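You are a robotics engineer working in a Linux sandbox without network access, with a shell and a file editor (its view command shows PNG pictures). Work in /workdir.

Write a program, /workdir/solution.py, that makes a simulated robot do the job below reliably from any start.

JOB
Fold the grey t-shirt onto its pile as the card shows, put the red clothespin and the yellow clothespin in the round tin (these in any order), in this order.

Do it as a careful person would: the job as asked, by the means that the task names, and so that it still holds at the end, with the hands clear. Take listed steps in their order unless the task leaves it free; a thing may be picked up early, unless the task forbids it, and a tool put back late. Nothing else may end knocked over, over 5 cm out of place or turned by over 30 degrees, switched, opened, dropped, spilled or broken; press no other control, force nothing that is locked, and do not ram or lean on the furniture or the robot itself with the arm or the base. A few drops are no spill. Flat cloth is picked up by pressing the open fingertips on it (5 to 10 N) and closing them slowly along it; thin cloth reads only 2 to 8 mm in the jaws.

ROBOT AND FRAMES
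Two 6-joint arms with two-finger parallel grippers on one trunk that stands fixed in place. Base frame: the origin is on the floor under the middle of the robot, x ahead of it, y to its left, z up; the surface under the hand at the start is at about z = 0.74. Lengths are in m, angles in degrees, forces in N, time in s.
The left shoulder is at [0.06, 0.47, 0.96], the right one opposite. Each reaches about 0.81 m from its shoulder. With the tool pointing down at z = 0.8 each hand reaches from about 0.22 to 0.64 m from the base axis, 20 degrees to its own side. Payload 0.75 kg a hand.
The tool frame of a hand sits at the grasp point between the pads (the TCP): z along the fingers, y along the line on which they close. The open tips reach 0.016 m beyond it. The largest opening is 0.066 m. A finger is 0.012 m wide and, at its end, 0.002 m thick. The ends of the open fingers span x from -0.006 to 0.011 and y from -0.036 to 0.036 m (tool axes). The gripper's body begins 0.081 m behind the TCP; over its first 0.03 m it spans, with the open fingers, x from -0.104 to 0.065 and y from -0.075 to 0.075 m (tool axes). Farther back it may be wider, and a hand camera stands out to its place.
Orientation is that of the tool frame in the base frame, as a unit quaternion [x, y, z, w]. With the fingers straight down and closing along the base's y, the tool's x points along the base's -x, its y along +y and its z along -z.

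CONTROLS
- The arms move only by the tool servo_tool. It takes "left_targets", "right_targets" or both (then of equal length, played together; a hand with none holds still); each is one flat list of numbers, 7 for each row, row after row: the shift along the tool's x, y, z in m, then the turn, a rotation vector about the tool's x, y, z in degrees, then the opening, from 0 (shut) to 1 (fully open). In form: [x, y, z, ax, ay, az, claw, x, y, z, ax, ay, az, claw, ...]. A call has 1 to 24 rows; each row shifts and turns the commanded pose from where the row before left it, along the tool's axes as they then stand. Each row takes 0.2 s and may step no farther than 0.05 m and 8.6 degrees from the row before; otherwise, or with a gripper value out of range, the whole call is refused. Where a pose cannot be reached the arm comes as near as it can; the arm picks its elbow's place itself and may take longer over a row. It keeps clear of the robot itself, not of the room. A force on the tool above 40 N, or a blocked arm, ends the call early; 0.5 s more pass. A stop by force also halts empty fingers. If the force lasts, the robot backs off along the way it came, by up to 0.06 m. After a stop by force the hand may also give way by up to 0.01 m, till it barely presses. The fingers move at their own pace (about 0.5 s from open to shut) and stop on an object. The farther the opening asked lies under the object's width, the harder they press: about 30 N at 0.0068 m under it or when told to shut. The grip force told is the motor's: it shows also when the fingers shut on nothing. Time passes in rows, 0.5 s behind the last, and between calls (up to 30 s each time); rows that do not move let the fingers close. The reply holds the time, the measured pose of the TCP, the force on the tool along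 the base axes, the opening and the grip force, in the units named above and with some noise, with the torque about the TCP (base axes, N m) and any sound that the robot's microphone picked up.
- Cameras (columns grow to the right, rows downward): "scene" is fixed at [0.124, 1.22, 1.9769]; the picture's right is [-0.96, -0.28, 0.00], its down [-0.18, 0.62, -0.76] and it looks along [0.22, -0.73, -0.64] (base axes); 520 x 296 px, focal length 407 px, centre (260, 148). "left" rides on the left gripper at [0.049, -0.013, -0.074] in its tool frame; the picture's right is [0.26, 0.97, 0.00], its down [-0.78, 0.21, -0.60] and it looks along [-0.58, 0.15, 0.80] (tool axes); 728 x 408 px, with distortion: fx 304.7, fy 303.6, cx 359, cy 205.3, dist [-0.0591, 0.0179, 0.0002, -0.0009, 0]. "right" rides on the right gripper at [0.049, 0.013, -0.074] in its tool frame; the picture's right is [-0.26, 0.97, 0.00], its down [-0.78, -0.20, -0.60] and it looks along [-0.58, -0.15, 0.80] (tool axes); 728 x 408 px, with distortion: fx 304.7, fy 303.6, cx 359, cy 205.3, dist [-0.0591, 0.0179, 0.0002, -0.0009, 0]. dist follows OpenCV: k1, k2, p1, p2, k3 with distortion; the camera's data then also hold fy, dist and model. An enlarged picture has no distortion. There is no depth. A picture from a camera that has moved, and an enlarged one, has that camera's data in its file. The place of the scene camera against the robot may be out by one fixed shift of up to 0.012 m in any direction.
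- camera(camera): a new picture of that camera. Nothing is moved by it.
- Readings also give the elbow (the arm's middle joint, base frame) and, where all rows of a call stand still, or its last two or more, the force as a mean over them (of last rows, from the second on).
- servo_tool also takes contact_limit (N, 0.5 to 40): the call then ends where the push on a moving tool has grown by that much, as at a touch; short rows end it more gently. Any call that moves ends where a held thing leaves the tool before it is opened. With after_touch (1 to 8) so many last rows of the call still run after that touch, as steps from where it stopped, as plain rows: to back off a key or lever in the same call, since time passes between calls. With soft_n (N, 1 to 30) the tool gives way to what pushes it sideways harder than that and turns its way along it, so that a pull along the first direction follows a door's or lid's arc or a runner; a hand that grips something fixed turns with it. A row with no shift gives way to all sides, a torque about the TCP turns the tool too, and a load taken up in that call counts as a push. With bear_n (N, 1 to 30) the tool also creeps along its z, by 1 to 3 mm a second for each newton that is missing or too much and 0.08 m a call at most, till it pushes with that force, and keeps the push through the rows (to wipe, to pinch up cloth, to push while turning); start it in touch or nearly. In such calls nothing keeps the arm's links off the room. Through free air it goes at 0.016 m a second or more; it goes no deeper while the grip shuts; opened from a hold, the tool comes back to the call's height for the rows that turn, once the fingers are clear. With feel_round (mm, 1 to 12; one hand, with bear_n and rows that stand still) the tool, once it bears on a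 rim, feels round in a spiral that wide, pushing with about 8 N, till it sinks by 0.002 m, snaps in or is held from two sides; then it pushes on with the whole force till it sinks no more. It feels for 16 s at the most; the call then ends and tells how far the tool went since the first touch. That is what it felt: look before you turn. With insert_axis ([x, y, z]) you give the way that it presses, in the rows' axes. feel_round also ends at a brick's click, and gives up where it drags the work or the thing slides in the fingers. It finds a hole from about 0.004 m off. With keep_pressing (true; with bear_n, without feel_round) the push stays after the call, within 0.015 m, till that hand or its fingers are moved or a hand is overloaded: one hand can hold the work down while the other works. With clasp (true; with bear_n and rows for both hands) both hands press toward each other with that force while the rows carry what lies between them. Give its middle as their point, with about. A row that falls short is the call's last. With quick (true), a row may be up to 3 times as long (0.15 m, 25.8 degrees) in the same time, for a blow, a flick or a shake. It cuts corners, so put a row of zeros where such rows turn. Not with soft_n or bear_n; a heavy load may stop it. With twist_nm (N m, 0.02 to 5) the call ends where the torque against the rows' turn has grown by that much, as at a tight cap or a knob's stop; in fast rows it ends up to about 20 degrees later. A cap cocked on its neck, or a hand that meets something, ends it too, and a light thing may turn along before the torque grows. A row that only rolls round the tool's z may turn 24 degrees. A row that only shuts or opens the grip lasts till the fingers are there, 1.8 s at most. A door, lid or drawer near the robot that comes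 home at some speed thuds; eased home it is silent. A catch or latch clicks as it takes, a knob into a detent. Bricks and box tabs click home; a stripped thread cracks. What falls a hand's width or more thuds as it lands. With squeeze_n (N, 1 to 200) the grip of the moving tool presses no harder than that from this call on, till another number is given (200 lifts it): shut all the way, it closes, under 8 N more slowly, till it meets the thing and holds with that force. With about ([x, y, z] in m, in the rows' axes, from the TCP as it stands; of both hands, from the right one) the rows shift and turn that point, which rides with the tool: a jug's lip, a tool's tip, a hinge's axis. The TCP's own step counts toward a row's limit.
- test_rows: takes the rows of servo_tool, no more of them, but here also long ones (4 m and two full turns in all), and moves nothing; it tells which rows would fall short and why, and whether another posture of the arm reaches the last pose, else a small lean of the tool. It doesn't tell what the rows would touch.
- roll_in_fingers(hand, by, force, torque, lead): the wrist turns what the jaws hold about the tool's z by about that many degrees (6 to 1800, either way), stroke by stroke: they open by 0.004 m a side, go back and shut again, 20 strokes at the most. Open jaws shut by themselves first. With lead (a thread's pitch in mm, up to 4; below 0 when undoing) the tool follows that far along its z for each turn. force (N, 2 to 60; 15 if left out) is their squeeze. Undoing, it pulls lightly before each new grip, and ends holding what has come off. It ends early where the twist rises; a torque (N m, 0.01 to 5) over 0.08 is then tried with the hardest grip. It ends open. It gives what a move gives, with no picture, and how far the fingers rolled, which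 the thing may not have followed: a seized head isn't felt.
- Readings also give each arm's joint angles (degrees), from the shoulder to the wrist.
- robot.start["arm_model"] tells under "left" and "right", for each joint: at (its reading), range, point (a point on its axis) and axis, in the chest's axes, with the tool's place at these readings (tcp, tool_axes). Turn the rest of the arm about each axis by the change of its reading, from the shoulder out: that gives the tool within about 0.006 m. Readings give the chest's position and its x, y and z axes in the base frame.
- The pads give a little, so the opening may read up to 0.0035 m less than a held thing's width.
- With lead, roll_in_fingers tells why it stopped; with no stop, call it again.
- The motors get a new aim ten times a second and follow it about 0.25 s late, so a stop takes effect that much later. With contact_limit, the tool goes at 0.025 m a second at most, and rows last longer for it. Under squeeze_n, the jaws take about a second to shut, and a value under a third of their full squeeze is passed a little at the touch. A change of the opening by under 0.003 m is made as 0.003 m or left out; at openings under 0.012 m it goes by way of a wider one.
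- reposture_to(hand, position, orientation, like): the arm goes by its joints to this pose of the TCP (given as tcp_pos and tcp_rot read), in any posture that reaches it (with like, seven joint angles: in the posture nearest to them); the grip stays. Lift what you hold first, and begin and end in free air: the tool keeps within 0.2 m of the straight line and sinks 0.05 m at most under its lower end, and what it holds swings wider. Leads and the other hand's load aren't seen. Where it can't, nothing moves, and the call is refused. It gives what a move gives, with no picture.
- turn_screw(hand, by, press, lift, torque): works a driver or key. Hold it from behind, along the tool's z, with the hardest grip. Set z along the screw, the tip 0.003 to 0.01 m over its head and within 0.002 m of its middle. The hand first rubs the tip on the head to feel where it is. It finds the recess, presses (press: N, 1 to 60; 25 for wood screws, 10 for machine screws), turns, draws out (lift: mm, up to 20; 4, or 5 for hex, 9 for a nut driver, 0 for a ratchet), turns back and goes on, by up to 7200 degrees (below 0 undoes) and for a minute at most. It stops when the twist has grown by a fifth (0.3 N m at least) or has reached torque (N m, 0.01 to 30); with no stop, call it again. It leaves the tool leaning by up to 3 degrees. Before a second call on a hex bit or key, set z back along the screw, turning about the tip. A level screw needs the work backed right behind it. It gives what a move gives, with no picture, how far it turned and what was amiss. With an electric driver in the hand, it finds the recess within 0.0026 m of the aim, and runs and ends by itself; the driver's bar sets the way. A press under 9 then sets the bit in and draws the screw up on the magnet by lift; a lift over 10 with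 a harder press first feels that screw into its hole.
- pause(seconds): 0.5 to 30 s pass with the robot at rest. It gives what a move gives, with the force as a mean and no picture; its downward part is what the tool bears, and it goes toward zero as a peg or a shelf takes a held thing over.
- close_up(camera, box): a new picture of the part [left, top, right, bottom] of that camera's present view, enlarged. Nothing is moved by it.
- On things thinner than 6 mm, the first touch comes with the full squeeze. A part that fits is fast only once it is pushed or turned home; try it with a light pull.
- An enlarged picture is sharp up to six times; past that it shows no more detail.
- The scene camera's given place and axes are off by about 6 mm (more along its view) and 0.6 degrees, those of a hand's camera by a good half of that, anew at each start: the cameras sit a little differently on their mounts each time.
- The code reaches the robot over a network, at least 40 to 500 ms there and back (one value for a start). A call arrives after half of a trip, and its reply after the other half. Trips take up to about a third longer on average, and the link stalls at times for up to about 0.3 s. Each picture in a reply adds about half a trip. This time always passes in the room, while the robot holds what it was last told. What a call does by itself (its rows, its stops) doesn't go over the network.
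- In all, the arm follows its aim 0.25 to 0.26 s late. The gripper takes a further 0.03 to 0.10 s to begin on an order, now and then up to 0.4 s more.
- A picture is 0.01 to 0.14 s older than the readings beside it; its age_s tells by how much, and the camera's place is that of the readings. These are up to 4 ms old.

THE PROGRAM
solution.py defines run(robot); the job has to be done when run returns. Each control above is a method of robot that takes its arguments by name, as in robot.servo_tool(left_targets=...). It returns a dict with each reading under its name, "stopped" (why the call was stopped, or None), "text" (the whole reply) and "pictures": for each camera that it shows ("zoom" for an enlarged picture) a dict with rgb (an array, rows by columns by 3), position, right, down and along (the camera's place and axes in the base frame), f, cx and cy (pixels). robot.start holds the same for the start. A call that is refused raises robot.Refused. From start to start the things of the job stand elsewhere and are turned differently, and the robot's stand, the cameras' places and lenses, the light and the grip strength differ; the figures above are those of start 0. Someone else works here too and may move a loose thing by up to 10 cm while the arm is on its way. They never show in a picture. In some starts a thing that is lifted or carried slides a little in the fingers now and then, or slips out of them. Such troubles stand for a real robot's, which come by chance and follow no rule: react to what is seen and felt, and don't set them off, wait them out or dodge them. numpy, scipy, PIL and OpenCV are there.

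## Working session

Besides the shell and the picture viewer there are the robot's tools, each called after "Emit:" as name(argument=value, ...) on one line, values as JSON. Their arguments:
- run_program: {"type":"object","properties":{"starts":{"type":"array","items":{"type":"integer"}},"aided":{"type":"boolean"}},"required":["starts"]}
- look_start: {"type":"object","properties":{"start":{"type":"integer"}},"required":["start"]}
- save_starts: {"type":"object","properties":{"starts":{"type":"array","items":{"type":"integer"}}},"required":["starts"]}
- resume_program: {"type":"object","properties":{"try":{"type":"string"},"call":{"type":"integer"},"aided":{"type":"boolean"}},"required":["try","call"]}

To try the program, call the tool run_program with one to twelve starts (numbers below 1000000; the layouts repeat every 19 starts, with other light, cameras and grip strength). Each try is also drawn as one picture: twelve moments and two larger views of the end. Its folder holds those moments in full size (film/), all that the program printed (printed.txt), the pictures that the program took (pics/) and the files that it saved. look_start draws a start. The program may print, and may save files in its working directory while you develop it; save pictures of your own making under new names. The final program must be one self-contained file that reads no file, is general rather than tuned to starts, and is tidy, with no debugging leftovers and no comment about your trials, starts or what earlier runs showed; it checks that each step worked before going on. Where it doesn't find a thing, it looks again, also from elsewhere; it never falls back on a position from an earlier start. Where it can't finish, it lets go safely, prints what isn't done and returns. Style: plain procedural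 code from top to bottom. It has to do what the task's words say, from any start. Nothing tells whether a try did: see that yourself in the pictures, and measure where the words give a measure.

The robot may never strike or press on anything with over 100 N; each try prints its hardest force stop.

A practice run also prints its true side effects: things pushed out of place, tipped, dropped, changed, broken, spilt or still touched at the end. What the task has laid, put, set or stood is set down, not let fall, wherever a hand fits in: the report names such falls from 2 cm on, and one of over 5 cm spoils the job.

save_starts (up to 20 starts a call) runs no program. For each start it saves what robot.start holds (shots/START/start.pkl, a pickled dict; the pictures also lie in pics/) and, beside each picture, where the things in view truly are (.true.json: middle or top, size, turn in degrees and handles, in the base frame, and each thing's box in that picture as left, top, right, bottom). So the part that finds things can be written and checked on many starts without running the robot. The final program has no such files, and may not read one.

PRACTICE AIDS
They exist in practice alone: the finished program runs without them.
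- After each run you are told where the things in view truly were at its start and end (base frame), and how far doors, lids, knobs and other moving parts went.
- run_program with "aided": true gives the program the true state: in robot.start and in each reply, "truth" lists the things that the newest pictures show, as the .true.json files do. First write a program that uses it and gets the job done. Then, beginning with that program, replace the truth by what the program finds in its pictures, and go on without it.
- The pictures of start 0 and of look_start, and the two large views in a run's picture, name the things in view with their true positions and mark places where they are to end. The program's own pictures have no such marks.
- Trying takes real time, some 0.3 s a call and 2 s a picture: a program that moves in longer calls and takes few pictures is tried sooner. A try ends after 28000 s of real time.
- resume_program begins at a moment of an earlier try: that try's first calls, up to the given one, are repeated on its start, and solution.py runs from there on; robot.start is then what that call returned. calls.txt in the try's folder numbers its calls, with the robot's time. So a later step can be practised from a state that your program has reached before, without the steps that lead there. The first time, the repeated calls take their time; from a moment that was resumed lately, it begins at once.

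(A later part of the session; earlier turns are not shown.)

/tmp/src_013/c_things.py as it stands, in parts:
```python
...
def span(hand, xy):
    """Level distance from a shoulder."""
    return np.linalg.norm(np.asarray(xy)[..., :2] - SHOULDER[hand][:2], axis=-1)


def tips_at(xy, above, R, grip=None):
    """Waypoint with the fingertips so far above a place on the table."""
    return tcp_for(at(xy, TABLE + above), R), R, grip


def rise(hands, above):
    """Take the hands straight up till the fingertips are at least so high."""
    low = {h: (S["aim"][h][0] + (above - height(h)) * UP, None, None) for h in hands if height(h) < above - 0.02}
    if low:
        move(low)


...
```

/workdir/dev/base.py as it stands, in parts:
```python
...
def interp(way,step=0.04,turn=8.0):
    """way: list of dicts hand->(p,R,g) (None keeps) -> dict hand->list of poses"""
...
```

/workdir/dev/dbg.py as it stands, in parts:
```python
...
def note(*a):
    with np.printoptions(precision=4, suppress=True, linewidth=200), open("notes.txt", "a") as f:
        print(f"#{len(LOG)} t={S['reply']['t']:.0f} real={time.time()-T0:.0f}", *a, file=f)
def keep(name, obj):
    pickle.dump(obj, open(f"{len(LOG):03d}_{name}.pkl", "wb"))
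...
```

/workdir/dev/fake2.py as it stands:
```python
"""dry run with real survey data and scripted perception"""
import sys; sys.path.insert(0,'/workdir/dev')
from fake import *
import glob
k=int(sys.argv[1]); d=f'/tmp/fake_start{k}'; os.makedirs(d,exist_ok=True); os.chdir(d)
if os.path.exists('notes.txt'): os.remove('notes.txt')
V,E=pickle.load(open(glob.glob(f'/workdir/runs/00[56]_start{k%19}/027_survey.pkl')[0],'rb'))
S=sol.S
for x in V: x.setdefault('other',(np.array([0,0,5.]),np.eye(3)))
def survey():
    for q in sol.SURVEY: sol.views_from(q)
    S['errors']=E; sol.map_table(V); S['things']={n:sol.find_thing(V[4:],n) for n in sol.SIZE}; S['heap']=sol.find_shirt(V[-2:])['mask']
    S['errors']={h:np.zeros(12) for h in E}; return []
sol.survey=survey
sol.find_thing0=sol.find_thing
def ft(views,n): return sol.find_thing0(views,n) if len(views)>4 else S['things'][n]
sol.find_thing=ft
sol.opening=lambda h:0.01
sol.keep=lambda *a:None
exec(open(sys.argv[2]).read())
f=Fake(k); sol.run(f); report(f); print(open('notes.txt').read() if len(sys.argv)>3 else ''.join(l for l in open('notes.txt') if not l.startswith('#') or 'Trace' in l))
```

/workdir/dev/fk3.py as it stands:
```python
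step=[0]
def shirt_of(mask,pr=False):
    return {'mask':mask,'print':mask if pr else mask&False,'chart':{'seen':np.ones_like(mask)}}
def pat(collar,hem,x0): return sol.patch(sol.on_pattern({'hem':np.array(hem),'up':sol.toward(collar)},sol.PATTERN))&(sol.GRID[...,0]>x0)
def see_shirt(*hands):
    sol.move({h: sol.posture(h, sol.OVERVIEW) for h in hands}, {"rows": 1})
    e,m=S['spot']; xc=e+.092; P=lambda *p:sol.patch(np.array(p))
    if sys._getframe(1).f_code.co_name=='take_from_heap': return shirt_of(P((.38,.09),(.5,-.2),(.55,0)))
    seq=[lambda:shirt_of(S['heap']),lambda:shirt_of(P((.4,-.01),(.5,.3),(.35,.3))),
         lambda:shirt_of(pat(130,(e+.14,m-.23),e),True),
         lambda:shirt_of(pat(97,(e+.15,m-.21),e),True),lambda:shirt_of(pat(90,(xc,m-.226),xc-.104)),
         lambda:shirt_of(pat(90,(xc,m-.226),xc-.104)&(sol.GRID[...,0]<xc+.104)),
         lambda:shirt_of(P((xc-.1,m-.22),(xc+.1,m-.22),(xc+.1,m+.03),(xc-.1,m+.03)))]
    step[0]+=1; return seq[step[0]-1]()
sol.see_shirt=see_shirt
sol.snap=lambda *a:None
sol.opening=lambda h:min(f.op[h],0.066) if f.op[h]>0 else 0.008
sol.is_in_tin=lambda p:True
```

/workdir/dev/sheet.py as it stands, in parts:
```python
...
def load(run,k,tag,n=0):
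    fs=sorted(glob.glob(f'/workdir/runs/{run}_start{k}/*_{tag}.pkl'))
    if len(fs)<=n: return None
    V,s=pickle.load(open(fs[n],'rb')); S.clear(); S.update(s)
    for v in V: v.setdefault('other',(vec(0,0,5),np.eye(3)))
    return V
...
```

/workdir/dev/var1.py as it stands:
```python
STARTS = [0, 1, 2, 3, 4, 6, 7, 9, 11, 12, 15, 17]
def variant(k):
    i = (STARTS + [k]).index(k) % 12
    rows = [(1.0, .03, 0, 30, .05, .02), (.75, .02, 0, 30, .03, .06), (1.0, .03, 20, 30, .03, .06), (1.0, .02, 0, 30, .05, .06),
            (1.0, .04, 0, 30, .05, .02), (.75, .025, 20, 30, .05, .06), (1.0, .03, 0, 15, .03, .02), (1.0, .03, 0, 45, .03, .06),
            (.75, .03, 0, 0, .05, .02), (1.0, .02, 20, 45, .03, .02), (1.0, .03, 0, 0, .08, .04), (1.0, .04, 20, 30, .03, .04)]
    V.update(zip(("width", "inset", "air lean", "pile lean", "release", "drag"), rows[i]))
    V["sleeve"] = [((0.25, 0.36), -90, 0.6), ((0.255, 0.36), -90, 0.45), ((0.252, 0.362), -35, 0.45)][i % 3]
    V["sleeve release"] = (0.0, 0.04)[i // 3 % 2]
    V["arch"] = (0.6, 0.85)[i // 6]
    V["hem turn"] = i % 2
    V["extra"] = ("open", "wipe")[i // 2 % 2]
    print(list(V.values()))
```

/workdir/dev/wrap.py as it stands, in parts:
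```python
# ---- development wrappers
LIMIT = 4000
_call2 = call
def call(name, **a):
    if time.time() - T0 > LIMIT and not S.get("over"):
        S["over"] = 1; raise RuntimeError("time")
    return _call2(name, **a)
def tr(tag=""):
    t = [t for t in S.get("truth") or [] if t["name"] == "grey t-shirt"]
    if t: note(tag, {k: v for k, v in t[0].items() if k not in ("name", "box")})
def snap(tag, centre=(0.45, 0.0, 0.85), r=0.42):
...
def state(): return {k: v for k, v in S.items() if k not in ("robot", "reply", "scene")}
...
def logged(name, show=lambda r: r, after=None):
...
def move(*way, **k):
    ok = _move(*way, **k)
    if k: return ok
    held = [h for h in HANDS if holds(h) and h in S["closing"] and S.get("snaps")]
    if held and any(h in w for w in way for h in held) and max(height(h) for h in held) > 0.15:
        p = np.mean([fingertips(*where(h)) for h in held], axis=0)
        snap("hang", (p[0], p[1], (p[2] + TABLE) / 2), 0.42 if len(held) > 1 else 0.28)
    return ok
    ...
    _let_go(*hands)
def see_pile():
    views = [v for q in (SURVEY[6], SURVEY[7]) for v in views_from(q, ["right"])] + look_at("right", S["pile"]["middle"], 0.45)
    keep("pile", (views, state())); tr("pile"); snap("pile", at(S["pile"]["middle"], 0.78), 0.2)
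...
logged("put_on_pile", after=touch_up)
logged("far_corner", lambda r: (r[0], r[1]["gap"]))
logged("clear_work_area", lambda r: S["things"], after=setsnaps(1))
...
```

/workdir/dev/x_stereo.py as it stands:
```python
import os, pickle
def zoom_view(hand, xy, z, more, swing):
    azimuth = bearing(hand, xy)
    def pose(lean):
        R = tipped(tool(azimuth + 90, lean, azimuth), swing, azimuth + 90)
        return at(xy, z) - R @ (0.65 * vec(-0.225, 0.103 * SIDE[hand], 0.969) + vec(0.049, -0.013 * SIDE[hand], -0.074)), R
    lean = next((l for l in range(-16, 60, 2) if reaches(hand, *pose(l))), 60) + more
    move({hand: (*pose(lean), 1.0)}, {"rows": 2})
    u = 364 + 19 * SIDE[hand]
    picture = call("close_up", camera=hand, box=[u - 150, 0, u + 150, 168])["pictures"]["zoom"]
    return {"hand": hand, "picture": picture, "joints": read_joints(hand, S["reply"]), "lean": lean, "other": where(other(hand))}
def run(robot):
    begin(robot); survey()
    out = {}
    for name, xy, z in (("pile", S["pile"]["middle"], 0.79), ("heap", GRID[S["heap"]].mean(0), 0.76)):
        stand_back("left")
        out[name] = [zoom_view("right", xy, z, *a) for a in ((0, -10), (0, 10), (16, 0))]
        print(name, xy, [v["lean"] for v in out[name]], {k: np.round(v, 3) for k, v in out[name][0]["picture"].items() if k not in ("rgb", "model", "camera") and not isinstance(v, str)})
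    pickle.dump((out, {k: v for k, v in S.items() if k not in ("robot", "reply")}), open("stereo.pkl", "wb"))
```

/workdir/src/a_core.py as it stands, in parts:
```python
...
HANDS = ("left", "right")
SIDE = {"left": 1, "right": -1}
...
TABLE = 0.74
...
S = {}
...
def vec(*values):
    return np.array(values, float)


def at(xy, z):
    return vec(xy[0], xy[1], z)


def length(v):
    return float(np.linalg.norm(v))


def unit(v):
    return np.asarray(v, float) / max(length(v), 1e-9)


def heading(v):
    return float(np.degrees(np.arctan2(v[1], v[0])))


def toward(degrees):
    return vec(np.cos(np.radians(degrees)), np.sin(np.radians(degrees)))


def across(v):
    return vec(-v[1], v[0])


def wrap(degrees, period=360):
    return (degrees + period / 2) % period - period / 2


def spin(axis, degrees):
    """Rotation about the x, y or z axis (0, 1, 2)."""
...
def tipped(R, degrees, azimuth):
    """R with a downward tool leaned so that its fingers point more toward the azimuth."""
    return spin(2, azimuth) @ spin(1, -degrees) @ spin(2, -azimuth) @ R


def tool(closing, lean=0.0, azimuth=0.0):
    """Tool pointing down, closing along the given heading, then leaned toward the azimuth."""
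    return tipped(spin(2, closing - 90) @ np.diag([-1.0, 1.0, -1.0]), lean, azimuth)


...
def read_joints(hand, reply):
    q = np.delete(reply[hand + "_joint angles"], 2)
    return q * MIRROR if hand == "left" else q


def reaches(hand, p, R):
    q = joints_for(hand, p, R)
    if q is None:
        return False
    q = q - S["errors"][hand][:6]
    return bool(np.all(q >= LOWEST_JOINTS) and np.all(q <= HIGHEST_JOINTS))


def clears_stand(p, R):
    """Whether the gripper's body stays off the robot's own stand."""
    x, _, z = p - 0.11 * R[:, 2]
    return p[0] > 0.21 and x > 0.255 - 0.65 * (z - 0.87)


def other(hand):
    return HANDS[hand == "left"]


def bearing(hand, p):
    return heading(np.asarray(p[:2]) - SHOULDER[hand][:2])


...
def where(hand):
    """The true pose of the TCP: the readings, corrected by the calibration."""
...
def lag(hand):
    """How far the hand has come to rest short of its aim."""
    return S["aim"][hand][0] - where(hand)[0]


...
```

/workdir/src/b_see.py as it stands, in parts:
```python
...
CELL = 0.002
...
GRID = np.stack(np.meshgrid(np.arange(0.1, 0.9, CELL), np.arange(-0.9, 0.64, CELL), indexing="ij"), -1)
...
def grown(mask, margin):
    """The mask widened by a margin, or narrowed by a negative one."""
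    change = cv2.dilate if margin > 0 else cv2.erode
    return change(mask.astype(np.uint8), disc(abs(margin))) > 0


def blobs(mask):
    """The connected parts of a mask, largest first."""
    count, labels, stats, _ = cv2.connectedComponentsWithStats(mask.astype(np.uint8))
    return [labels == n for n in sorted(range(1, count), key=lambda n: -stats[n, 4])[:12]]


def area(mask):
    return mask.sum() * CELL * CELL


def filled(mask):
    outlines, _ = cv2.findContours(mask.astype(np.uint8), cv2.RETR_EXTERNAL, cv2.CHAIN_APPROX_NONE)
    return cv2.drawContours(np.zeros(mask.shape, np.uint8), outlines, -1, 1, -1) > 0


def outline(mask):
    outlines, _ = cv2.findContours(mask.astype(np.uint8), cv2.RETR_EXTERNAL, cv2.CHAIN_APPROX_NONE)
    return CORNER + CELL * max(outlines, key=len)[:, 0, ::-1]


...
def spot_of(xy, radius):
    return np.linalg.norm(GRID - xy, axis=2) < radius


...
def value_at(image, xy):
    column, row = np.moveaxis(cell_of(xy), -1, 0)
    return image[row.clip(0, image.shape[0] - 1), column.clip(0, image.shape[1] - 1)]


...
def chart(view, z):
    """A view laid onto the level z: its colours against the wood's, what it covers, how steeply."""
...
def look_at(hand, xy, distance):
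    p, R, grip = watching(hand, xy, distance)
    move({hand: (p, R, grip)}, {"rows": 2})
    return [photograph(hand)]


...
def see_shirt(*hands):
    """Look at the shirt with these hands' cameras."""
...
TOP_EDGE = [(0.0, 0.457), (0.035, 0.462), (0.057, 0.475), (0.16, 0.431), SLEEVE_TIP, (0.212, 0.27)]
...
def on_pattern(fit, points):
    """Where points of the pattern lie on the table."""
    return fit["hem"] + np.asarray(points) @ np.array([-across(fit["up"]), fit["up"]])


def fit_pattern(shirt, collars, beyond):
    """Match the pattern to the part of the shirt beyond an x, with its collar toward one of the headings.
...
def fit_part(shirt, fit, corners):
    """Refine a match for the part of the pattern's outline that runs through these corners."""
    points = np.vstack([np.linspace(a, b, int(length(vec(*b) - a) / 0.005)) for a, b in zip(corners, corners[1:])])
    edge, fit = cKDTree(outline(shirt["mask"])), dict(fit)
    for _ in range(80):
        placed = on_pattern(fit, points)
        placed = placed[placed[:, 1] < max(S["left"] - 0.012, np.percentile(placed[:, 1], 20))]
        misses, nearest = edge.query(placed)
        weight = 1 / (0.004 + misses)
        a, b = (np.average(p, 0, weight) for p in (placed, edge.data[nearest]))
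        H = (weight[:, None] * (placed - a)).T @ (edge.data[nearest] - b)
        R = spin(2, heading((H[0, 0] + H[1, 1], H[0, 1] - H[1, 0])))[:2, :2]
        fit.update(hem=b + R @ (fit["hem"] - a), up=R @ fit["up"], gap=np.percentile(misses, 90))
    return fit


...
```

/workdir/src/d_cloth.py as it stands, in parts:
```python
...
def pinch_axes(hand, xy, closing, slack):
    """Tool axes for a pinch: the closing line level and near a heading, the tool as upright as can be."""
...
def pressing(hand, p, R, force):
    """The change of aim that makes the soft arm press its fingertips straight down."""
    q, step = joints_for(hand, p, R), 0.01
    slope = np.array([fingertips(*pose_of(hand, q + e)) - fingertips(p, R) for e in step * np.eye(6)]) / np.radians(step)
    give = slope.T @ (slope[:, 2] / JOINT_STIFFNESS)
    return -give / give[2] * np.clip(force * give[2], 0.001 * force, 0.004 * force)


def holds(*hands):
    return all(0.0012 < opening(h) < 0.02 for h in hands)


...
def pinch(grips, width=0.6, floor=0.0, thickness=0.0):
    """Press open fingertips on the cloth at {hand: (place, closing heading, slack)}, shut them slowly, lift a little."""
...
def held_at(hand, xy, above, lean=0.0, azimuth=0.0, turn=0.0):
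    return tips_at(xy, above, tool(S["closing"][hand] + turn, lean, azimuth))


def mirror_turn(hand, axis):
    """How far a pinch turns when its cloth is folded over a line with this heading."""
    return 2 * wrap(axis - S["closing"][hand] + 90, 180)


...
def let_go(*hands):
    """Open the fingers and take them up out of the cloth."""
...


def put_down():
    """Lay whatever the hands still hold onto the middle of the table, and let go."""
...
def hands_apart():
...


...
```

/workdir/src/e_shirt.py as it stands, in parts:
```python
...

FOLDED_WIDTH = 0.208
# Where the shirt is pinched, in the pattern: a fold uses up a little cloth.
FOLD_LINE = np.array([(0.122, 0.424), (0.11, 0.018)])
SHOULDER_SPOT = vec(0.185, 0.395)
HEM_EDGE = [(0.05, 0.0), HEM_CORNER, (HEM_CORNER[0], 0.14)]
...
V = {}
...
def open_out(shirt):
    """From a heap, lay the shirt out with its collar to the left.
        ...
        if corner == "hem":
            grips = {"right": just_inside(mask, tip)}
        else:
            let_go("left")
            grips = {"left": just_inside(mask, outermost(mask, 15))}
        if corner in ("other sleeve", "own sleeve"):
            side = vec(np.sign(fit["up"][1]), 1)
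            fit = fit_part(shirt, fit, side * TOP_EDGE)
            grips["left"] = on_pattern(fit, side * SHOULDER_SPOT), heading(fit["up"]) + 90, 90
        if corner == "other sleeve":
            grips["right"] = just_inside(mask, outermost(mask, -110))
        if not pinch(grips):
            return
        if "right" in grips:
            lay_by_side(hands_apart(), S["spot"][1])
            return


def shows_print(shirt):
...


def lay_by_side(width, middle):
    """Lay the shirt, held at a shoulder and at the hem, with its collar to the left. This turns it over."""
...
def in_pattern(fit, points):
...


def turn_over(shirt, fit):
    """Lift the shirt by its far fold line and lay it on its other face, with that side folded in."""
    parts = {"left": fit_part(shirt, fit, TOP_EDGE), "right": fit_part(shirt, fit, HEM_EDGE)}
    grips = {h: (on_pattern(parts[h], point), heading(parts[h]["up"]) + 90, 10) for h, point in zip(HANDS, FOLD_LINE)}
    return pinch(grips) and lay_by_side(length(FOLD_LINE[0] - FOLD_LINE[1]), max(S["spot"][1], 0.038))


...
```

View /workdir/v/a.png

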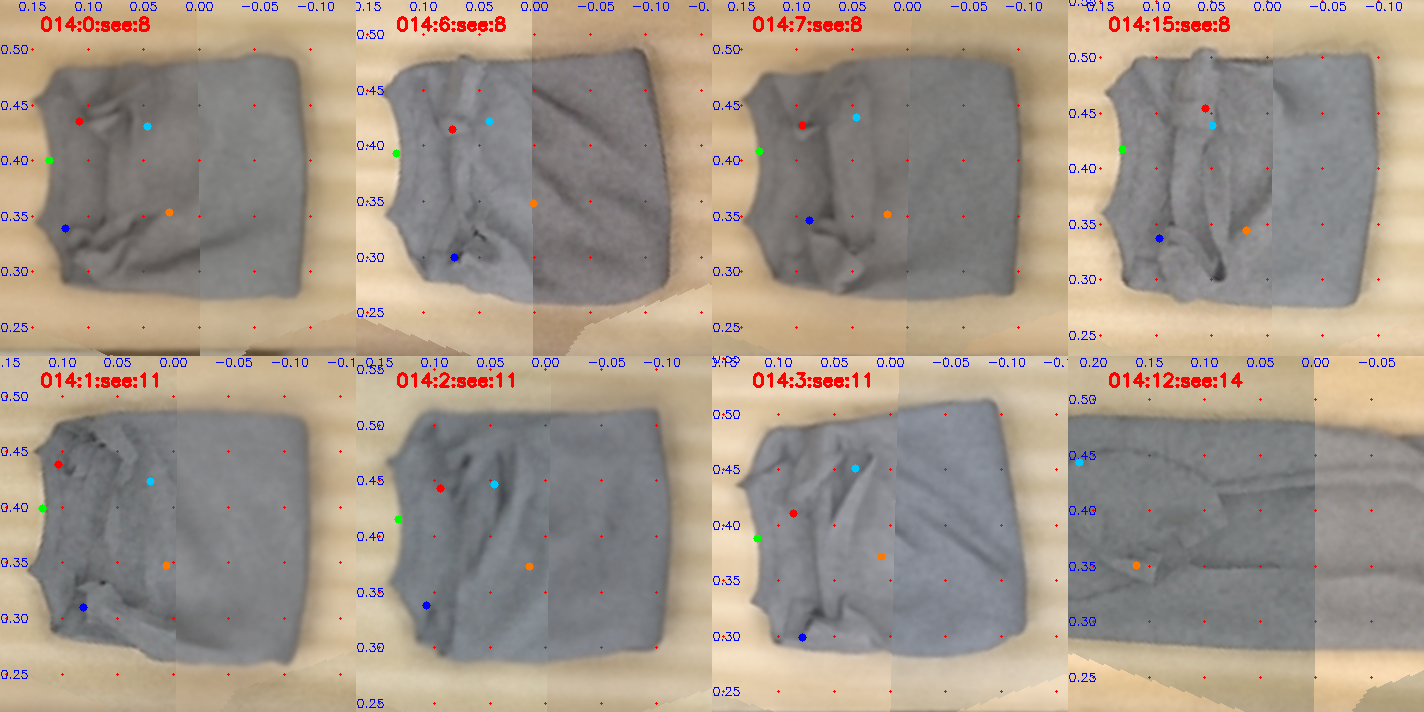

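```bash
cd /workdir && python - <<'EOF'
def sub(path, old, new):
    s=open(path).read(); assert s.count(old)==1,(path,old,s.count(old)); open(path,'w').write(s.replace(old,new))
e='src/e_shirt.py'
sub(e,'''FOLDED_WIDTH = 0.208
# Where the shirt is pinched, in the pattern: a fold uses up a little cloth.
FOLD_LINE = np.array([(0.122, 0.424), (0.11, 0.018)])
''','''# The folded shirt's width at the hem and at the collar: the hem is to lie hidden under the rest.
FOLDED_WIDTH = vec(0.19, 0.208)
# Where the shirt is pinched, in the pattern: a fold uses up a little cloth.
FOLD_LINE = np.array([(0.122, 0.424), (0.102, 0.018)])
''')
sub(e,'''            grips["left"] = on_pattern(fit, side * SHOULDER_SPOT), heading(fit["up"]) + 90, 90
''','''            spots = on_pattern(fit, side * np.linspace(SHOULDER_SPOT, (0.09, 0.443), 8))
            grips["left"] = spots[np.argmin(np.maximum(span("left", spots), 0.685))], heading(fit["up"]) + 90, 90
''')
s=open(e).read()
s=s[:s.index('def turn_over(')]+'''def lies_open(shirt, fit):
    """Whether the far side of the shirt lies spread, from the collar to the hem."""
    parts = max(fit_part(shirt, fit, part)["gap"] for part in (TOP_EDGE, HEM_EDGE))
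    return fit["edge"] > 0.5 and fit["gap"] < (0.02 if parts < 0.008 else 0.014)


def turn_over(shirt, fit):
    """Lift the shirt by its far fold line and lay it on its other face, with that side folded in."""
    grips = {}
    for hand, edge, point in zip(HANDS, (TOP_EDGE, HEM_EDGE), FOLD_LINE):
        part = fit_part(shirt, fit, edge)
        grips[hand] = np.minimum(on_pattern(part, point), (1, S["left"] - 0.015)), heading(part["up"]) + 90, 10
    middle = max(S["spot"][1], 0.038) if S["face up"] else S["spot"][1]
    if pinch(grips):
        laid = lay_by_side(min(length(FOLD_LINE[0] - FOLD_LINE[1]), hands_apart() + 0.015), middle)
        S["folds"] = int(laid and not S["face up"])


def near_fold(shirt, fit):
    """Where the near fold runs in the pattern, at hem and collar; None if it isn't straight and in its place."""
    sideways, along = in_pattern(fit, outline(shirt["mask"])).T
    edge = (sideways < 0) & (along > 0.04) & (along < min(0.41, S["left"] - fit["hem"][1] - 0.025))
    if edge.sum() < 100 or fit["gap"] > 0.008:
        return None
    line = np.polyfit(along[edge], sideways[edge], 1)
    ends = np.polyval(line, (0.0, 0.45))
    crooked = np.percentile(np.abs(np.polyval(line, along[edge]) - sideways[edge]), 95)
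    return ends if crooked < 0.015 and np.all(np.abs(ends + FOLDED_WIDTH / 2) < (0.028, 0.022)) else None


def fold_far_side(shirt, fit):
    """Take the far sleeve and hem corner and fold them in."""
    # The crease forms a little inside the line that the hands swing about.
    crease = 0.75 * FOLDED_WIDTH + 0.5 * near_fold(shirt, fit) + 0.012
    line = on_pattern(fit, np.c_[crease, (0.0, 0.45)])
    up = unit(line[1] - line[0])
    inward = across(up)
    grips = {"left": (on_pattern(fit_part(shirt, fit, TOP_EDGE), (0.255, 0.36)), heading(up) - 90, 20),
             "right": (on_pattern(fit_part(shirt, fit, HEM_EDGE), (0.157, 0.018)), heading(inward), 10)}
    if not pinch(grips, width=0.45):
        return
    arms = {h: (line[0] - grips[h][0]) @ inward for h in HANDS}
    way = []
    for angle in range(45, 181, 45):
        c, s = toward(angle)
        way.append({h: tips_at(grips[h][0] + arms[h] * (1 - c) * inward, 0.02 + 0.85 * s * arms[h],
                               spin(2, mirror_turn(h, heading(up)) * angle / 180) @ S["axes"][h]) for h in HANDS})
    way[-1]["left"] = way[-1]["left"][0] + at(-0.01 * inward, 0.04), *way[-1]["left"][1:]
    S["folds"] = 2 if move(*[dict(w, step=0.03) for w in way]) and holds(*HANDS) else 0


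def box_of(mask):
    """Middle, the way to the left end, length and width of the rectangle round a mask, and how well it is filled."""
    middle, size, angle = cv2.minAreaRect(outline(mask).astype(np.float32))
    turn = wrap(angle - 90, 90) + 90
    up = toward(turn)
    return {"middle": np.array(middle, float), "up": up, "length": np.ptp(outline(mask) @ up),
            "width": np.ptp(outline(mask) @ across(up)), "full": area(mask) / (size[0] * size[1])}


def end_of(mask, box, way):
    """The middle of the left (1) or right (-1) end of a folded shirt."""
    line = box["middle"] + way * np.arange(0, 0.3, CELL)[:, None] * box["up"]
    return line[value_at(mask, line)][-1]


def fold_hem(shirt, box):
    """Lift the hem by its corners, which draws the collar within reach, and lay it up to the collar."""
    up, far, hem = box["up"], -across(box["up"]), end_of(shirt["mask"], box, -1)
    points = GRID[shirt["mask"]] - hem
    edges = np.percentile(points[np.abs(points @ up - 0.04) < 0.015] @ far, (1, 99))
    inset = np.clip((edges[1] - edges[0] - 0.156) / 2, 0.011, 0.018)
    near = hem + (edges[0] + inset) * far + 0.016 * up
    grips = {"left": (near + np.clip(span("left", near) - 0.685, 0, 0.03) * up, heading(up) - 32, 30),
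             "right": (hem + (edges[1] - inset) * far + 0.015 * up, heading(up), 0)}
    if not pinch(grips):
        return
    top = min(-0.17 - grips["left"][0][1], 0)
    goal = top + 0.235
    way = []
    for along, above, lean in ((top, 0.1, 30), (top, 0.27, 29), (0.55 * top + 0.45 * goal, 0.175, 28),
                               (0.2 * top + 0.8 * goal, 0.09, 26), (goal, 0.028, 24)):
        way.append({h: held_at(h, grips[h][0] + along * up, above, lean * (h == "left"), -60) for h in HANDS})
    S["folds"] = 3 if move(*[dict(w, step=0.035) for w in way]) and holds(*HANDS) else 0


# ---------------------------------------------------------------- onto the pile

PILE_TOP = 0.041


def on_pile(sideways, along):
    """The place so far to the left of the pile's middle and so far toward its collars."""
    return S["pile"]["middle"] + sideways * across(S["pile"]["collar"]) + along * S["pile"]["collar"]


def over_pile(along, above, lean):
    """Waypoint for the right hand so high over the pile's middle line, leaning as much of the wish as it can."""
    for share in np.linspace(1, 0, 8):
        p, R, _ = held_at("right", on_pile(0, along), PILE_TOP + above, share * lean, heading(S["pile"]["collar"]))
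        if clears_stand(p, R) and reaches("right", p - 0.02 * at(toward(bearing("right", p)), 0), R):
            break
    return {"right": (p, R, None), "step": 0.03}


def put_on_pile(shirt, box):
    """Take the folded shirt by its fold, turn it over as it hangs and draw it onto the pile."""
    up, fold = box["up"], end_of(shirt["mask"], box, -1)
    if not pinch({"right": (fold + 0.03 * up, heading(up), 0)}, width=1.0, floor=0.003, thickness=0.0055):
        return False
    S["folds"] = 0
    hang, far_edge = box["length"] - 0.048, box["length"] / 2 - 0.01
    way = [{"right": held_at("right", fold + 0.45 * hang * up, 0.7 * hang), "step": 0.035},
           {"right": held_at("right", fold + 0.55 * hang * up, hang + 0.1), "step": 0.035}]
    S["closing"]["right"] += wrap(heading(-S["pile"]["collar"]) - heading(up))
    if not move(*way, over_pile(far_edge + V["drag"], hang + 0.05, V["air lean"]), {"rows": 3}) or not holds("right"):
        return False
    # Along this curve the hanging cloth stays taut, and its far end comes to lie at the pile's far edge.
    heights, spans = hang * vec(0.1, 0.4, 0.67, 0.89, 1.0), hang * vec(0.97, 0.81, 0.55, 0.2, 0.0)
    way = []
    for above in [h for h in heights[::-1] if h > V["release"] + 0.02] + [V["release"]]:
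        left = (above - V["release"]) / (hang - V["release"])
        way.append(over_pile(far_edge + V["drag"] * left - np.interp(above, heights, spans), above, V["air lean"] * left))
    move(*way)
    let_go("right")
    return True


def see_print():
    """Where the picture and the lettering of the print lie on the pile, each as (to the left, toward the collars)."""
    c = chart(look_at("right", S["pile"]["middle"], 0.42)[0], TABLE + PILE_TOP + 0.022)
    yellow = c["yellow"] & c["seen"] & spot_of(S["pile"]["middle"], 0.15)
    cores = blobs(grown(yellow, -0.008))
    if not cores:
        return None
    axes = np.array([across(S["pile"]["collar"]), S["pile"]["collar"]]).T
    picture = (GRID[grown(cores[0], 0.012) & yellow] - S["pile"]["middle"]) @ axes
    points = (GRID[yellow] - S["pile"]["middle"]) @ axes
    lettering = points[np.abs(points[:, 1] - picture[:, 1].mean() + 0.06) < 0.022]
    if len(lettering) < 100:
        return None
    tip = picture[picture[:, 1] > np.percentile(picture[:, 1], 90)].mean(0)
    return {"tip": tip, "picture": picture.mean(0),
            "lettering": vec(np.percentile(lettering[:, 0], (2, 98)).mean(), lettering[:, 1].mean())}


def wipe(start, end, above, force):
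    """Draw the shut fingertips over the shirt on the pile."""
    start, end = on_pile(*start), on_pile(*end)
    R = pinch_axes("right", max(start, end, key=lambda xy: span("right", xy)), heading(end - start), 30)
    if R is None or not clears_stand(tips_at(min(start, end, key=lambda xy: xy[0]), PILE_TOP, R)[0], R):
        return
    if move(*[{"right": tips_at(start, PILE_TOP + z, R, 0.0)} for z in (0.12, 0.07, 0.055)]):
        p = tips_at(start, PILE_TOP + above, R)[0]
        p = p + np.clip(lag("right"), -0.012, 0.012) + pressing("right", p, R, force)
        move({"right": (p, None, None), "rows": 3}, {"right": (p + at(end - start, 0), None, None), "step": 0.015},
             {"rows": 1}, {"right": (p + at(end - start, 0.07), None, None), "rows": 2})
    rise(["right"], 0.15)


def smooth_on_pile():
    """Wipe the shirt out to both sides, at its collar and at its fold, so that its print ends in the middle."""
    seen = see_print()
    for mark, along, beyond in V["wipes"]:
        if seen is None:
            return False
        off = seen[mark][0]
        if beyond > 0.004 or abs(off) > 0.008:
            side = -S.get("wiped", np.sign(off)) if 0.004 < beyond < 0.015 else -np.sign(off)
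            S["wiped"] = side
            wipe((off + 0.045 * side, along), ((0.045 + max(beyond, off * side + 0.015)) * side, along), *V["touch"])
            seen = see_print()
    off = seen["picture"][1] if seen else 0
    if abs(off) > 0.012:
        wipe((0, off - 0.07 * np.sign(off)), (0, -0.075 * np.sign(off)), 0.006, 3.0)
        seen = see_print()
    return seen is not None


def fold_shirt():
    """Spread the shirt, fold it as the card shows and put it on its pile. Each step goes by what is seen."""
    S["face up"], S["folds"] = False, 0
    for _ in range(24):
        put_down()
        shirt = see_shirt(*HANDS)
        if shirt is None:
            return False
        box, fit = box_of(shirt["mask"]), fit_pattern(shirt, range(70, 115, 2), S["spot"][0] + 0.08)
        S["face up"] |= shows_print(shirt)
        folds = 0 if shows_print(shirt) else S["folds"]
        if folds == 3 and 0.21 < box["length"] < 0.28 and box["width"] < 0.245 and box["full"] > 0.82:
            if put_on_pile(shirt, box):
                return smooth_on_pile()
        elif folds >= 2 and 0.42 < box["length"] < 0.5 and 0.17 < box["width"] < 0.235 and box["full"] > 0.88:
            fold_hem(shirt, box)
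        elif folds >= 1 and near_fold(shirt, fit) is not None:
            fold_far_side(shirt, fit)
        elif lies_open(shirt, fit):
            turn_over(shirt, fit)
        else:
            S["folds"] = 0
            open_out(shirt)
    return False
'''
open(e,'w').write(s)
EOF
cat > /tmp/sp.py <<'EOF'
import sys; sys.path.insert(0,'/workdir/dev')
from big import *
for k in (0,6,7,15,1,2,3,12):
    for n in (0,1):
        W=load('014',k,'pile',n)
        if W is None: continue
        import sheet
        sheet.look_at=lambda *a:[W[-1]]
        r=sheet.see_print()
        t=[t for t in S['truth'] if t['name']=='grey t-shirt'][0]; ax=np.array([across(S['pile']['collar']),S['pile']['collar']]).T
        print(k,n,r,'neck',(t['neck'][:2]-S['pile']['middle'])@ax,'corners',((np.array(t['corners'])[:,:2]-S['pile']['middle'])@ax).ravel())
EOF
python /tmp/sp.py
```

```text
0 0 {'tip': array([-0.004,  0.049]), 'picture': array([-0.002,  0.018]), 'lettering': array([-0.001, -0.039])} neck [-0.011  0.121] corners [-0.11   0.114  0.069  0.129  0.093 -0.094 -0.111 -0.075]
0 1 {'tip': array([-0.008,  0.043]), 'picture': array([-0.005,  0.015]), 'lettering': array([-0.002, -0.04 ])} neck [-0.015  0.122] corners [-0.114  0.112  0.067  0.133  0.093 -0.094 -0.101 -0.087]
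6 0 {'tip': array([-0.003,  0.043]), 'picture': array([-0.002,  0.019]), 'lettering': array([ 0.013, -0.036])} neck [0.002 0.139] corners [-0.092 -0.072 -0.095  0.128  0.081  0.135  0.103 -0.063]
6 1 {'tip': array([-0.018,  0.038]), 'picture': array([-0.012,  0.018]), 'lettering': array([ 0.006, -0.035])} neck [-0.01   0.135] corners [-0.093 -0.077 -0.105  0.127  0.081  0.135  0.101 -0.062]
7 0 {'tip': array([0.002, 0.04 ]), 'picture': array([0.005, 0.007]), 'lettering': array([ 0.007, -0.052])} neck [-0.004  0.109] corners [-0.094 -0.088 -0.099  0.113  0.064  0.136  0.101 -0.102]
7 1 {'tip': array([0.029, 0.036]), 'picture': array([0.027, 0.007]), 'lettering': array([ 0.02 , -0.049])} neck [0.045 0.123] corners [-0.089 -0.078 -0.101  0.116  0.12   0.124  0.102 -0.116]
15 0 {'tip': array([0.013, 0.055]), 'picture': array([0.014, 0.021]), 'lettering': array([ 0.016, -0.041])} neck [0.017 0.126] corners [-0.072  0.127  0.067  0.138  0.106 -0.101 -0.078 -0.07 ]
15 1 {'tip': array([-0.003,  0.052]), 'picture': array([-0.005,  0.022]), 'lettering': array([-0.007, -0.036])} neck [0.011 0.131] corners [-0.096  0.128  0.078  0.131  0.094 -0.098 -0.12  -0.078]
1 0 None neck [-0.072  0.068] corners [-0.083 -0.097 -0.099  0.087  0.033  0.084  0.062 -0.102]
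1 1 None neck [-0.08   0.064] corners [-0.11   0.082 -0.019  0.1    0.063 -0.099 -0.074 -0.106]
2 0 None neck [-0.111  0.03 ] corners [-0.159 -0.038 -0.131  0.037  0.085 -0.041 -0.001 -0.127]
2 1 None neck [-0.111  0.03 ] corners [-0.159 -0.038 -0.131  0.037  0.085 -0.041 -0.001 -0.127]
3 0 None neck [-0.103  0.063] corners [-0.137  0.048  0.004  0.082  0.086 -0.064 -0.033 -0.114]
3 1 None neck [-0.138  0.037] corners [-0.16   0.008 -0.052  0.089  0.077 -0.03  -0.024 -0.115]
12 0 None neck [-0.043  0.125] corners [-0.029 -0.101 -0.092  0.113  0.042  0.123  0.06  -0.09 ]
12 1 None neck [-0.077  0.118] corners [-0.107 -0.045 -0.127  0.096  0.057  0.12   0.055 -0.083]
```

```bash
cd /workdir && python - <<'EOF'
def sub(path, old, new):
    s=open(path).read(); assert s.count(old)==1,(path,old,s.count(old)); open(path,'w').write(s.replace(old,new))
e='src/e_shirt.py'
s=open(e).read()
a,b=s.index('def smooth_on_pile('),s.index('def fold_shirt(')
s=s[:a]+'''def off_middle(along):
    """How far the shirt's middle line lies to the left of the pile's, so far toward the collars."""
    tip, lettering = S["print"]["tip"], S["print"]["lettering"]
    return tip[0] + (along - tip[1]) * (tip[0] - lettering[0]) / (tip[1] - lettering[1])


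def wipe_aside(along, side, more):
    """Wipe the shirt's middle line to one side, so much beyond the pile's. Gives the slack that this took up."""
    before = off_middle(along)
    start, travel = before + 0.045 * side, min(max(-before * side, 0) + more, 0.05)
    wipe((start, along), (start + travel * side, along), *V["touch"])
    S["print"] = see_print() or S["print"]
    return travel - (off_middle(along) - before) * side


def smooth_on_pile():
    """Wipe the shirt out to both sides, at its collar and at its fold, and bring its print to the middle."""
    S["print"] = see_print()
    if S["print"] is None:
        return False
    for along, most in ((0.07, 4), (-0.07, 3)):
        side = -np.sign(off_middle(along))
        for n in range(most):
            slack = wipe_aside(along, side * (-1) ** n, 0.022)
            if n > 0 and slack < 0.014:
                break
    for _ in range(3):
        along = max((0.07, -0.07), key=lambda along: abs(off_middle(along)))
        if abs(off_middle(along)) > 0.009:
            wipe_aside(along, -np.sign(off_middle(along)), 0.005)
    off = S["print"]["picture"][1] - 0.003
    if abs(off) > 0.01:
        wipe((0, off - 0.07 * np.sign(off)), (0, -0.076 * np.sign(off)), 0.006, 3.0)
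    return True


'''+s[b:]
s=s.replace('box["length"] / 2 - 0.01\n','box["length"] / 2 - 0.016\n').replace('look_at("right", S["pile"]["middle"], 0.42)','look_at("right", S["pile"]["middle"], 0.45)')
open(e,'w').write(s)
w='dev/wrap.py'
s=open(w).read()
a,b=s.index('def see_pile():'),s.index('logged("far_corner"')
s=s[:a]+'''def zoom_view(hand, xy, z, more, swing):
    azimuth = bearing(hand, xy)
    def pose(lean):
        R = tipped(tool(azimuth + 90, lean, azimuth), swing, azimuth + 90)
        return at(xy, z) - R @ (0.5 * vec(-0.225, 0.103 * SIDE[hand], 0.969) + vec(0.049, -0.013 * SIDE[hand], -0.074)), R
    lean = next((l for l in range(0, 60, 2) if reaches(hand, *pose(l))), 60) + more
    move({hand: (*pose(lean), 1.0)}, {"rows": 2})
    u = 364 + 19 * SIDE[hand]
    picture = call("close_up", camera=hand, box=[u - 150, 0, u + 150, 168])["pictures"]["zoom"]
    picture.setdefault("dist", [0] * 5); picture.setdefault("fy", picture["f"])
    return {"hand": hand, "picture": picture, "joints": read_joints(hand, S["reply"]), "lean": lean, "other": where(other(hand)), "clear": np.ones(picture["rgb"].shape[:2], np.uint8)}
def see_pile():
    views = [zoom_view("right", S["pile"]["middle"], 0.8, *a) for a in ((0, -12), (0, 12), (16, 0))]
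    keep("zoom", (views, state())); tr("pile"); snap("pile", at(S["pile"]["middle"], 0.78), 0.2)
def setsnaps(n): return lambda: S.update(snaps=n)
for n in ("take_from_heap", "take_corner", "take_tail", "open_out", "near_fold", "fold_far_side", "fold_hem", "bring", "put_in_tin", "is_in_tin", "fold_shirt"): logged(n)
logged("box_of", lambda b: "L %.3f W %.3f F %.2f" % (b["length"], b["width"], b["full"]))
_look_at = look_at
def look_at(hand, xy, distance):
    views = _look_at(hand, xy, distance)
    if distance == 0.45: keep("pile", (views, state())); tr("wiped")
    return views
_see_print = see_print
def see_print():
    r = _see_print(); note("print", r); return r
_wipe = wipe
def wipe(*a):
    _wipe(*a); note("wipe", vec(*a[0], *a[1]), a[2:])
_smooth = smooth_on_pile
def smooth_on_pile():
    S["snaps"] = 0; rise(["right"], 0.2); see_pile(); r = _smooth(); see_print(); see_pile(); return r
logged("put_on_pile")
'''+s[b:]
s=s.replace('LIMIT = 4000','LIMIT = 3500')
open(w,'w').write(s)
open('dev/var1.py','w').write('''STARTS = [0, 1, 2, 3, 4, 5, 8, 10, 11, 12, 14, 17]
def variant(k):
    i = (STARTS + [k]).index(k) % 12
    V["touch"] = [(0.016, 0.5), (0.008, 2.5)][i % 2]
    V["air lean"] = (0, -25)[i // 2 % 2]
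    V["release"], V["drag"] = [(0.08, 0.04), (0.08, 0.02), (0.06, 0.03)][i // 4]
    print(list(V.values()))
''')
f='dev/fk3.py'
s=open(f).read()
s+='''
sol.see_print=lambda:(sol.look_at("right",S["pile"]["middle"],0.45),{"tip":np.array([.02,.04]),"picture":np.array([.01,.02]),"lettering":np.array([-.015,-.04])})[1]
'''
open(f,'w').write(s)
EOF
dev/build.sh src/[a-f]_*.py dev/dbg.py dev/wrap.py dev/var1.py; for k in $(seq 0 18); do echo -n "$k: "; python dev/fake2.py $k /workdir/dev/fk3.py 2>&1 | tr '\n' ' ' | cut -c1-400; echo; done
```

```text
0: [(0.016, 0.5), 0, 0.08, 0.04] sim time 432.5999999999997 rows 1507 least gap 0.161 at row 826 largest joint step 27.3  

1: [(0.008, 2.5), 0, 0.08, 0.04] sim time 518.4 rows 1808 least gap 0.161 at row 961 largest joint step 29.3  

2: [(0.016, 0.5), -25, 0.08, 0.04] sim time 538.0 rows 1874 least gap 0.161 at row 998 largest joint step 27.3  

3: [(0.008, 2.5), -25, 0.08, 0.04] sim time 507.99999999999983 rows 1792 least gap 0.161 at row 933 largest joint step 27.3  

4: [(0.016, 0.5), 0, 0.08, 0.02] EXC sim time 146.4 rows 504 least gap 0.291 at row 5 largest joint step 26.1 #86 t=146 real=4 Traceback (most recent call last):   File "/workdir/solution.py", line 1557, in run     variant(startno()); _run(robot)                         ~~~~^^^^^^^   File "/workdir/solution.py", line 1409, in run     if not fold_shirt():            ~~~~~~~~~~^^   File "/workdir/solut

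5: [(0.008, 2.5), 0, 0.08, 0.02] sim time 572.7999999999994 rows 2036 least gap 0.164 at row 998 largest joint step 28.2  

6: [(0.016, 0.5), 0, 0.08, 0.04] sim time 431.9999999999997 rows 1504 least gap 0.161 at row 812 largest joint step 27.3  

7: [(0.016, 0.5), 0, 0.08, 0.04] sim time 520.1999999999995 rows 1829 least gap 0.161 at row 1052 largest joint step 27.3  

8: [(0.016, 0.5), -25, 0.08, 0.02] sim time 513.5999999999996 rows 1800 least gap 0.161 at row 913 largest joint step 27.3  

9: [(0.016, 0.5), 0, 0.08, 0.04] sim time 462.19999999999953 rows 1611 least gap 0.161 at row 818 largest joint step 28.8  

10: [(0.008, 2.5), -25, 0.08, 0.02] sim time 507.59999999999997 rows 1810 least gap 0.166 at row 949 largest joint step 28.1  

11: [(0.016, 0.5), 0, 0.06, 0.03] EXC sim time 105.59999999999998 rows 372 least gap 0.291 at row 5 largest joint step 21.6 #66 t=106 real=4 Traceback (most recent call last):   File "/workdir/solution.py", line 1557, in run     variant(startno()); _run(robot)                         ~~~~^^^^^^^   File "/workdir/solution.py", line 1409, in run     if not fold_shirt():            ~~~~~~~~~~^^   File "/

12: [(0.008, 2.5), 0, 0.06, 0.03] sim time 426.3999999999996 rows 1476 least gap 0.161 at row 806 largest joint step 27.3  

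13: [(0.016, 0.5), 0, 0.08, 0.04] sim time 485.19999999999965 rows 1690 least gap 0.161 at row 890 largest joint step 28.5  

14: [(0.016, 0.5), -25, 0.06, 0.03] sim time 479.1999999999995 rows 1688 least gap 0.161 at row 870 largest joint step 26.6  

15: [(0.016, 0.5), 0, 0.08, 0.04] sim time 424.5999999999995 rows 1463 least gap 0.161 at row 808 largest joint step 27.3  

16: [(0.016, 0.5), 0, 0.08, 0.04] sim time 437.5999999999997 rows 1532 least gap 0.161 at row 819 largest joint step 27.3  

17: [(0.008, 2.5), -25, 0.06, 0.03] sim time 500.9999999999995 rows 1757 least gap 0.161 at row 991 largest joint step 27.3  

18: [(0.016, 0.5), 0, 0.08, 0.04] sim time 430.19999999999965 rows 1495 least gap 0.161 at row 810 largest joint step 27.3  
```

```bash
cd /workdir && wc -l solution.py; for k in 4 11; do tail -25 /tmp/fake_start$k/notes.txt | cut -c1-200; done; grep -E "^#[0-9]+ .*(wipe |pinch)" /tmp/fake_start5/notes.txt | cut -c1-200 | tail -14
```

```text
1573 solution.py
                        ~~~~^^^^^^^
  File "/workdir/solution.py", line 1409, in run
    if not fold_shirt():
           ~~~~~~~~~~^^
  File "/workdir/solution.py", line 1485, in g
    r = f(*a, **k)
  File "/workdir/solution.py", line 1392, in fold_shirt
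    elif lies_open(shirt, fit):
         ~~~~~~~~~^^^^^^^^^^^^
  File "/workdir/solution.py", line 1180, in lies_open
    parts = max(fit_part(shirt, fit, part)["gap"] for part in (TOP_EDGE, HEM_EDGE))
  File "/workdir/solution.py", line 1180, in <genexpr>
    parts = max(fit_part(shirt, fit, part)["gap"] for part in (TOP_EDGE, HEM_EDGE))
                ~~~~~~~~^^^^^^^^^^^^^^^^^^
  File "/workdir/solution.py", line 652, in fit_part
    a, b = (np.average(p, 0, weight) for p in (placed, edge.data[nearest]))
    ^^^^
  File "/workdir/solution.py", line 652, in <genexpr>
    a, b = (np.average(p, 0, weight) for p in (placed, edge.data[nearest]))
            ~~~~~~~~~~^^^^^^^^^^^^^^
    raise ZeroDivisionError(
        "Weights sum to zero, can't be normalized")
ZeroDivisionError: Weights sum to zero, can't be normalized

                        ~~~~^^^^^^^
  File "/workdir/solution.py", line 1409, in run
    if not fold_shirt():
           ~~~~~~~~~~^^
  File "/workdir/solution.py", line 1485, in g
    r = f(*a, **k)
  File "/workdir/solution.py", line 1392, in fold_shirt
    elif lies_open(shirt, fit):
         ~~~~~~~~~^^^^^^^^^^^^
  File "/workdir/solution.py", line 1180, in lies_open
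    parts = max(fit_part(shirt, fit, part)["gap"] for part in (TOP_EDGE, HEM_EDGE))
  File "/workdir/solution.py", line 1180, in <genexpr>
    parts = max(fit_part(shirt, fit, part)["gap"] for part in (TOP_EDGE, HEM_EDGE))
                ~~~~~~~~^^^^^^^^^^^^^^^^^^
  File "/workdir/solution.py", line 652, in fit_part
    a, b = (np.average(p, 0, weight) for p in (placed, edge.data[nearest]))
    ^^^^
  File "/workdir/solution.py", line 652, in <genexpr>
    a, b = (np.average(p, 0, weight) for p in (placed, edge.data[nearest]))
            ~~~~~~~~~~^^^^^^^^^^^^^^
    raise ZeroDivisionError(
        "Weights sum to zero, can't be normalized")
ZeroDivisionError: Weights sum to zero, can't be normalized

#115 t=257 real=5 pinch (0.45, 6.0, 0.0) real 0 [('left', array([0.6311, 0.1594]), 18, 'lean', 30, 'op', 0.008, 0.0, 'tips', array([0.6311, 0.1594, 0.77  ])), ('right', array([ 0.5337, -0.1822]), 178,
#120 t=277 real=5 pinch (0.6, 6.0, 0.0) real 0 [('left', array([ 0.294 , -0.1743]), 18, 'lean', 30, 'op', 0.008, 0.0, 'tips', array([ 0.294 , -0.1743,  0.77  ])), ('right', array([ 0.46 , -0.184]), 90
#125 t=296 real=5 pinch (1.0, 6.0, 0.003) real 0 [('right', array([ 0.377, -0.163]), 90, 'lean', 0, 'op', 0.008, 0.0, 'tips', array([ 0.377, -0.163,  0.773]))]
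#140 t=325 real=5 wipe [-0.0119  0.07   -0.0619  0.07  ] (0.008, 2.5)
#145 t=333 real=5 wipe [0.0781 0.07   0.1001 0.07  ] (0.008, 2.5)
#150 t=342 real=5 wipe [-0.0119  0.07   -0.0619  0.07  ] (0.008, 2.5)
#155 t=350 real=5 wipe [0.0781 0.07   0.1001 0.07  ] (0.008, 2.5)
#160 t=358 real=5 wipe [ 0.0169 -0.07    0.0669 -0.07  ] (0.008, 2.5)
#165 t=366 real=5 wipe [-0.0731 -0.07   -0.0951 -0.07  ] (0.008, 2.5)
#170 t=375 real=5 wipe [ 0.0169 -0.07    0.0669 -0.07  ] (0.008, 2.5)
#175 t=383 real=5 wipe [-0.0119  0.07   -0.05    0.07  ] (0.008, 2.5)
#180 t=391 real=5 wipe [-0.0119  0.07   -0.05    0.07  ] (0.008, 2.5)
#185 t=400 real=5 wipe [-0.0119  0.07   -0.05    0.07  ] (0.008, 2.5)
#190 t=409 real=5 wipe [ 0.    -0.053  0.    -0.076] (0.006, 3.0)
```

```bash
cd /workdir && sed -i 's/placed = placed\[placed\[:, 1\] < max/placed = placed[placed[:, 1] <= max/' src/b_see.py && dev/build.sh src/[a-f]_*.py dev/dbg.py dev/wrap.py dev/var1.py; for k in 4 11; do echo -n "$k: "; python dev/fake2.py $k /workdir/dev/fk3.py 2>&1 | tr '\n' ' ' | cut -c1-300; echo; tail -3 /tmp/fake_start$k/notes.txt | cut -c1-200; done
```

```text
4: [(0.016, 0.5), 0, 0.08, 0.02] EXC sim time 319.19999999999976 rows 1168 least gap 0.291 at row 5 largest joint step 28.4 #136 t=319 real=6 Traceback (most recent call last):   File "/workdir/solution.py", line 1557, in run     variant(startno()); _run(robot)                         ~~~~^^^^^^^   Fil

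  File "<string>", line 14, in see_shirt
IndexError: list index out of range

11: [(0.016, 0.5), 0, 0.06, 0.03] sim time 525.1999999999996 rows 1858 least gap 0.162 at row 897 largest joint step 28.0  

#222 t=464 real=7 > bring
#234 t=487 real=7 < bring True
#250 t=524 real=7 < put_in_tin True
```

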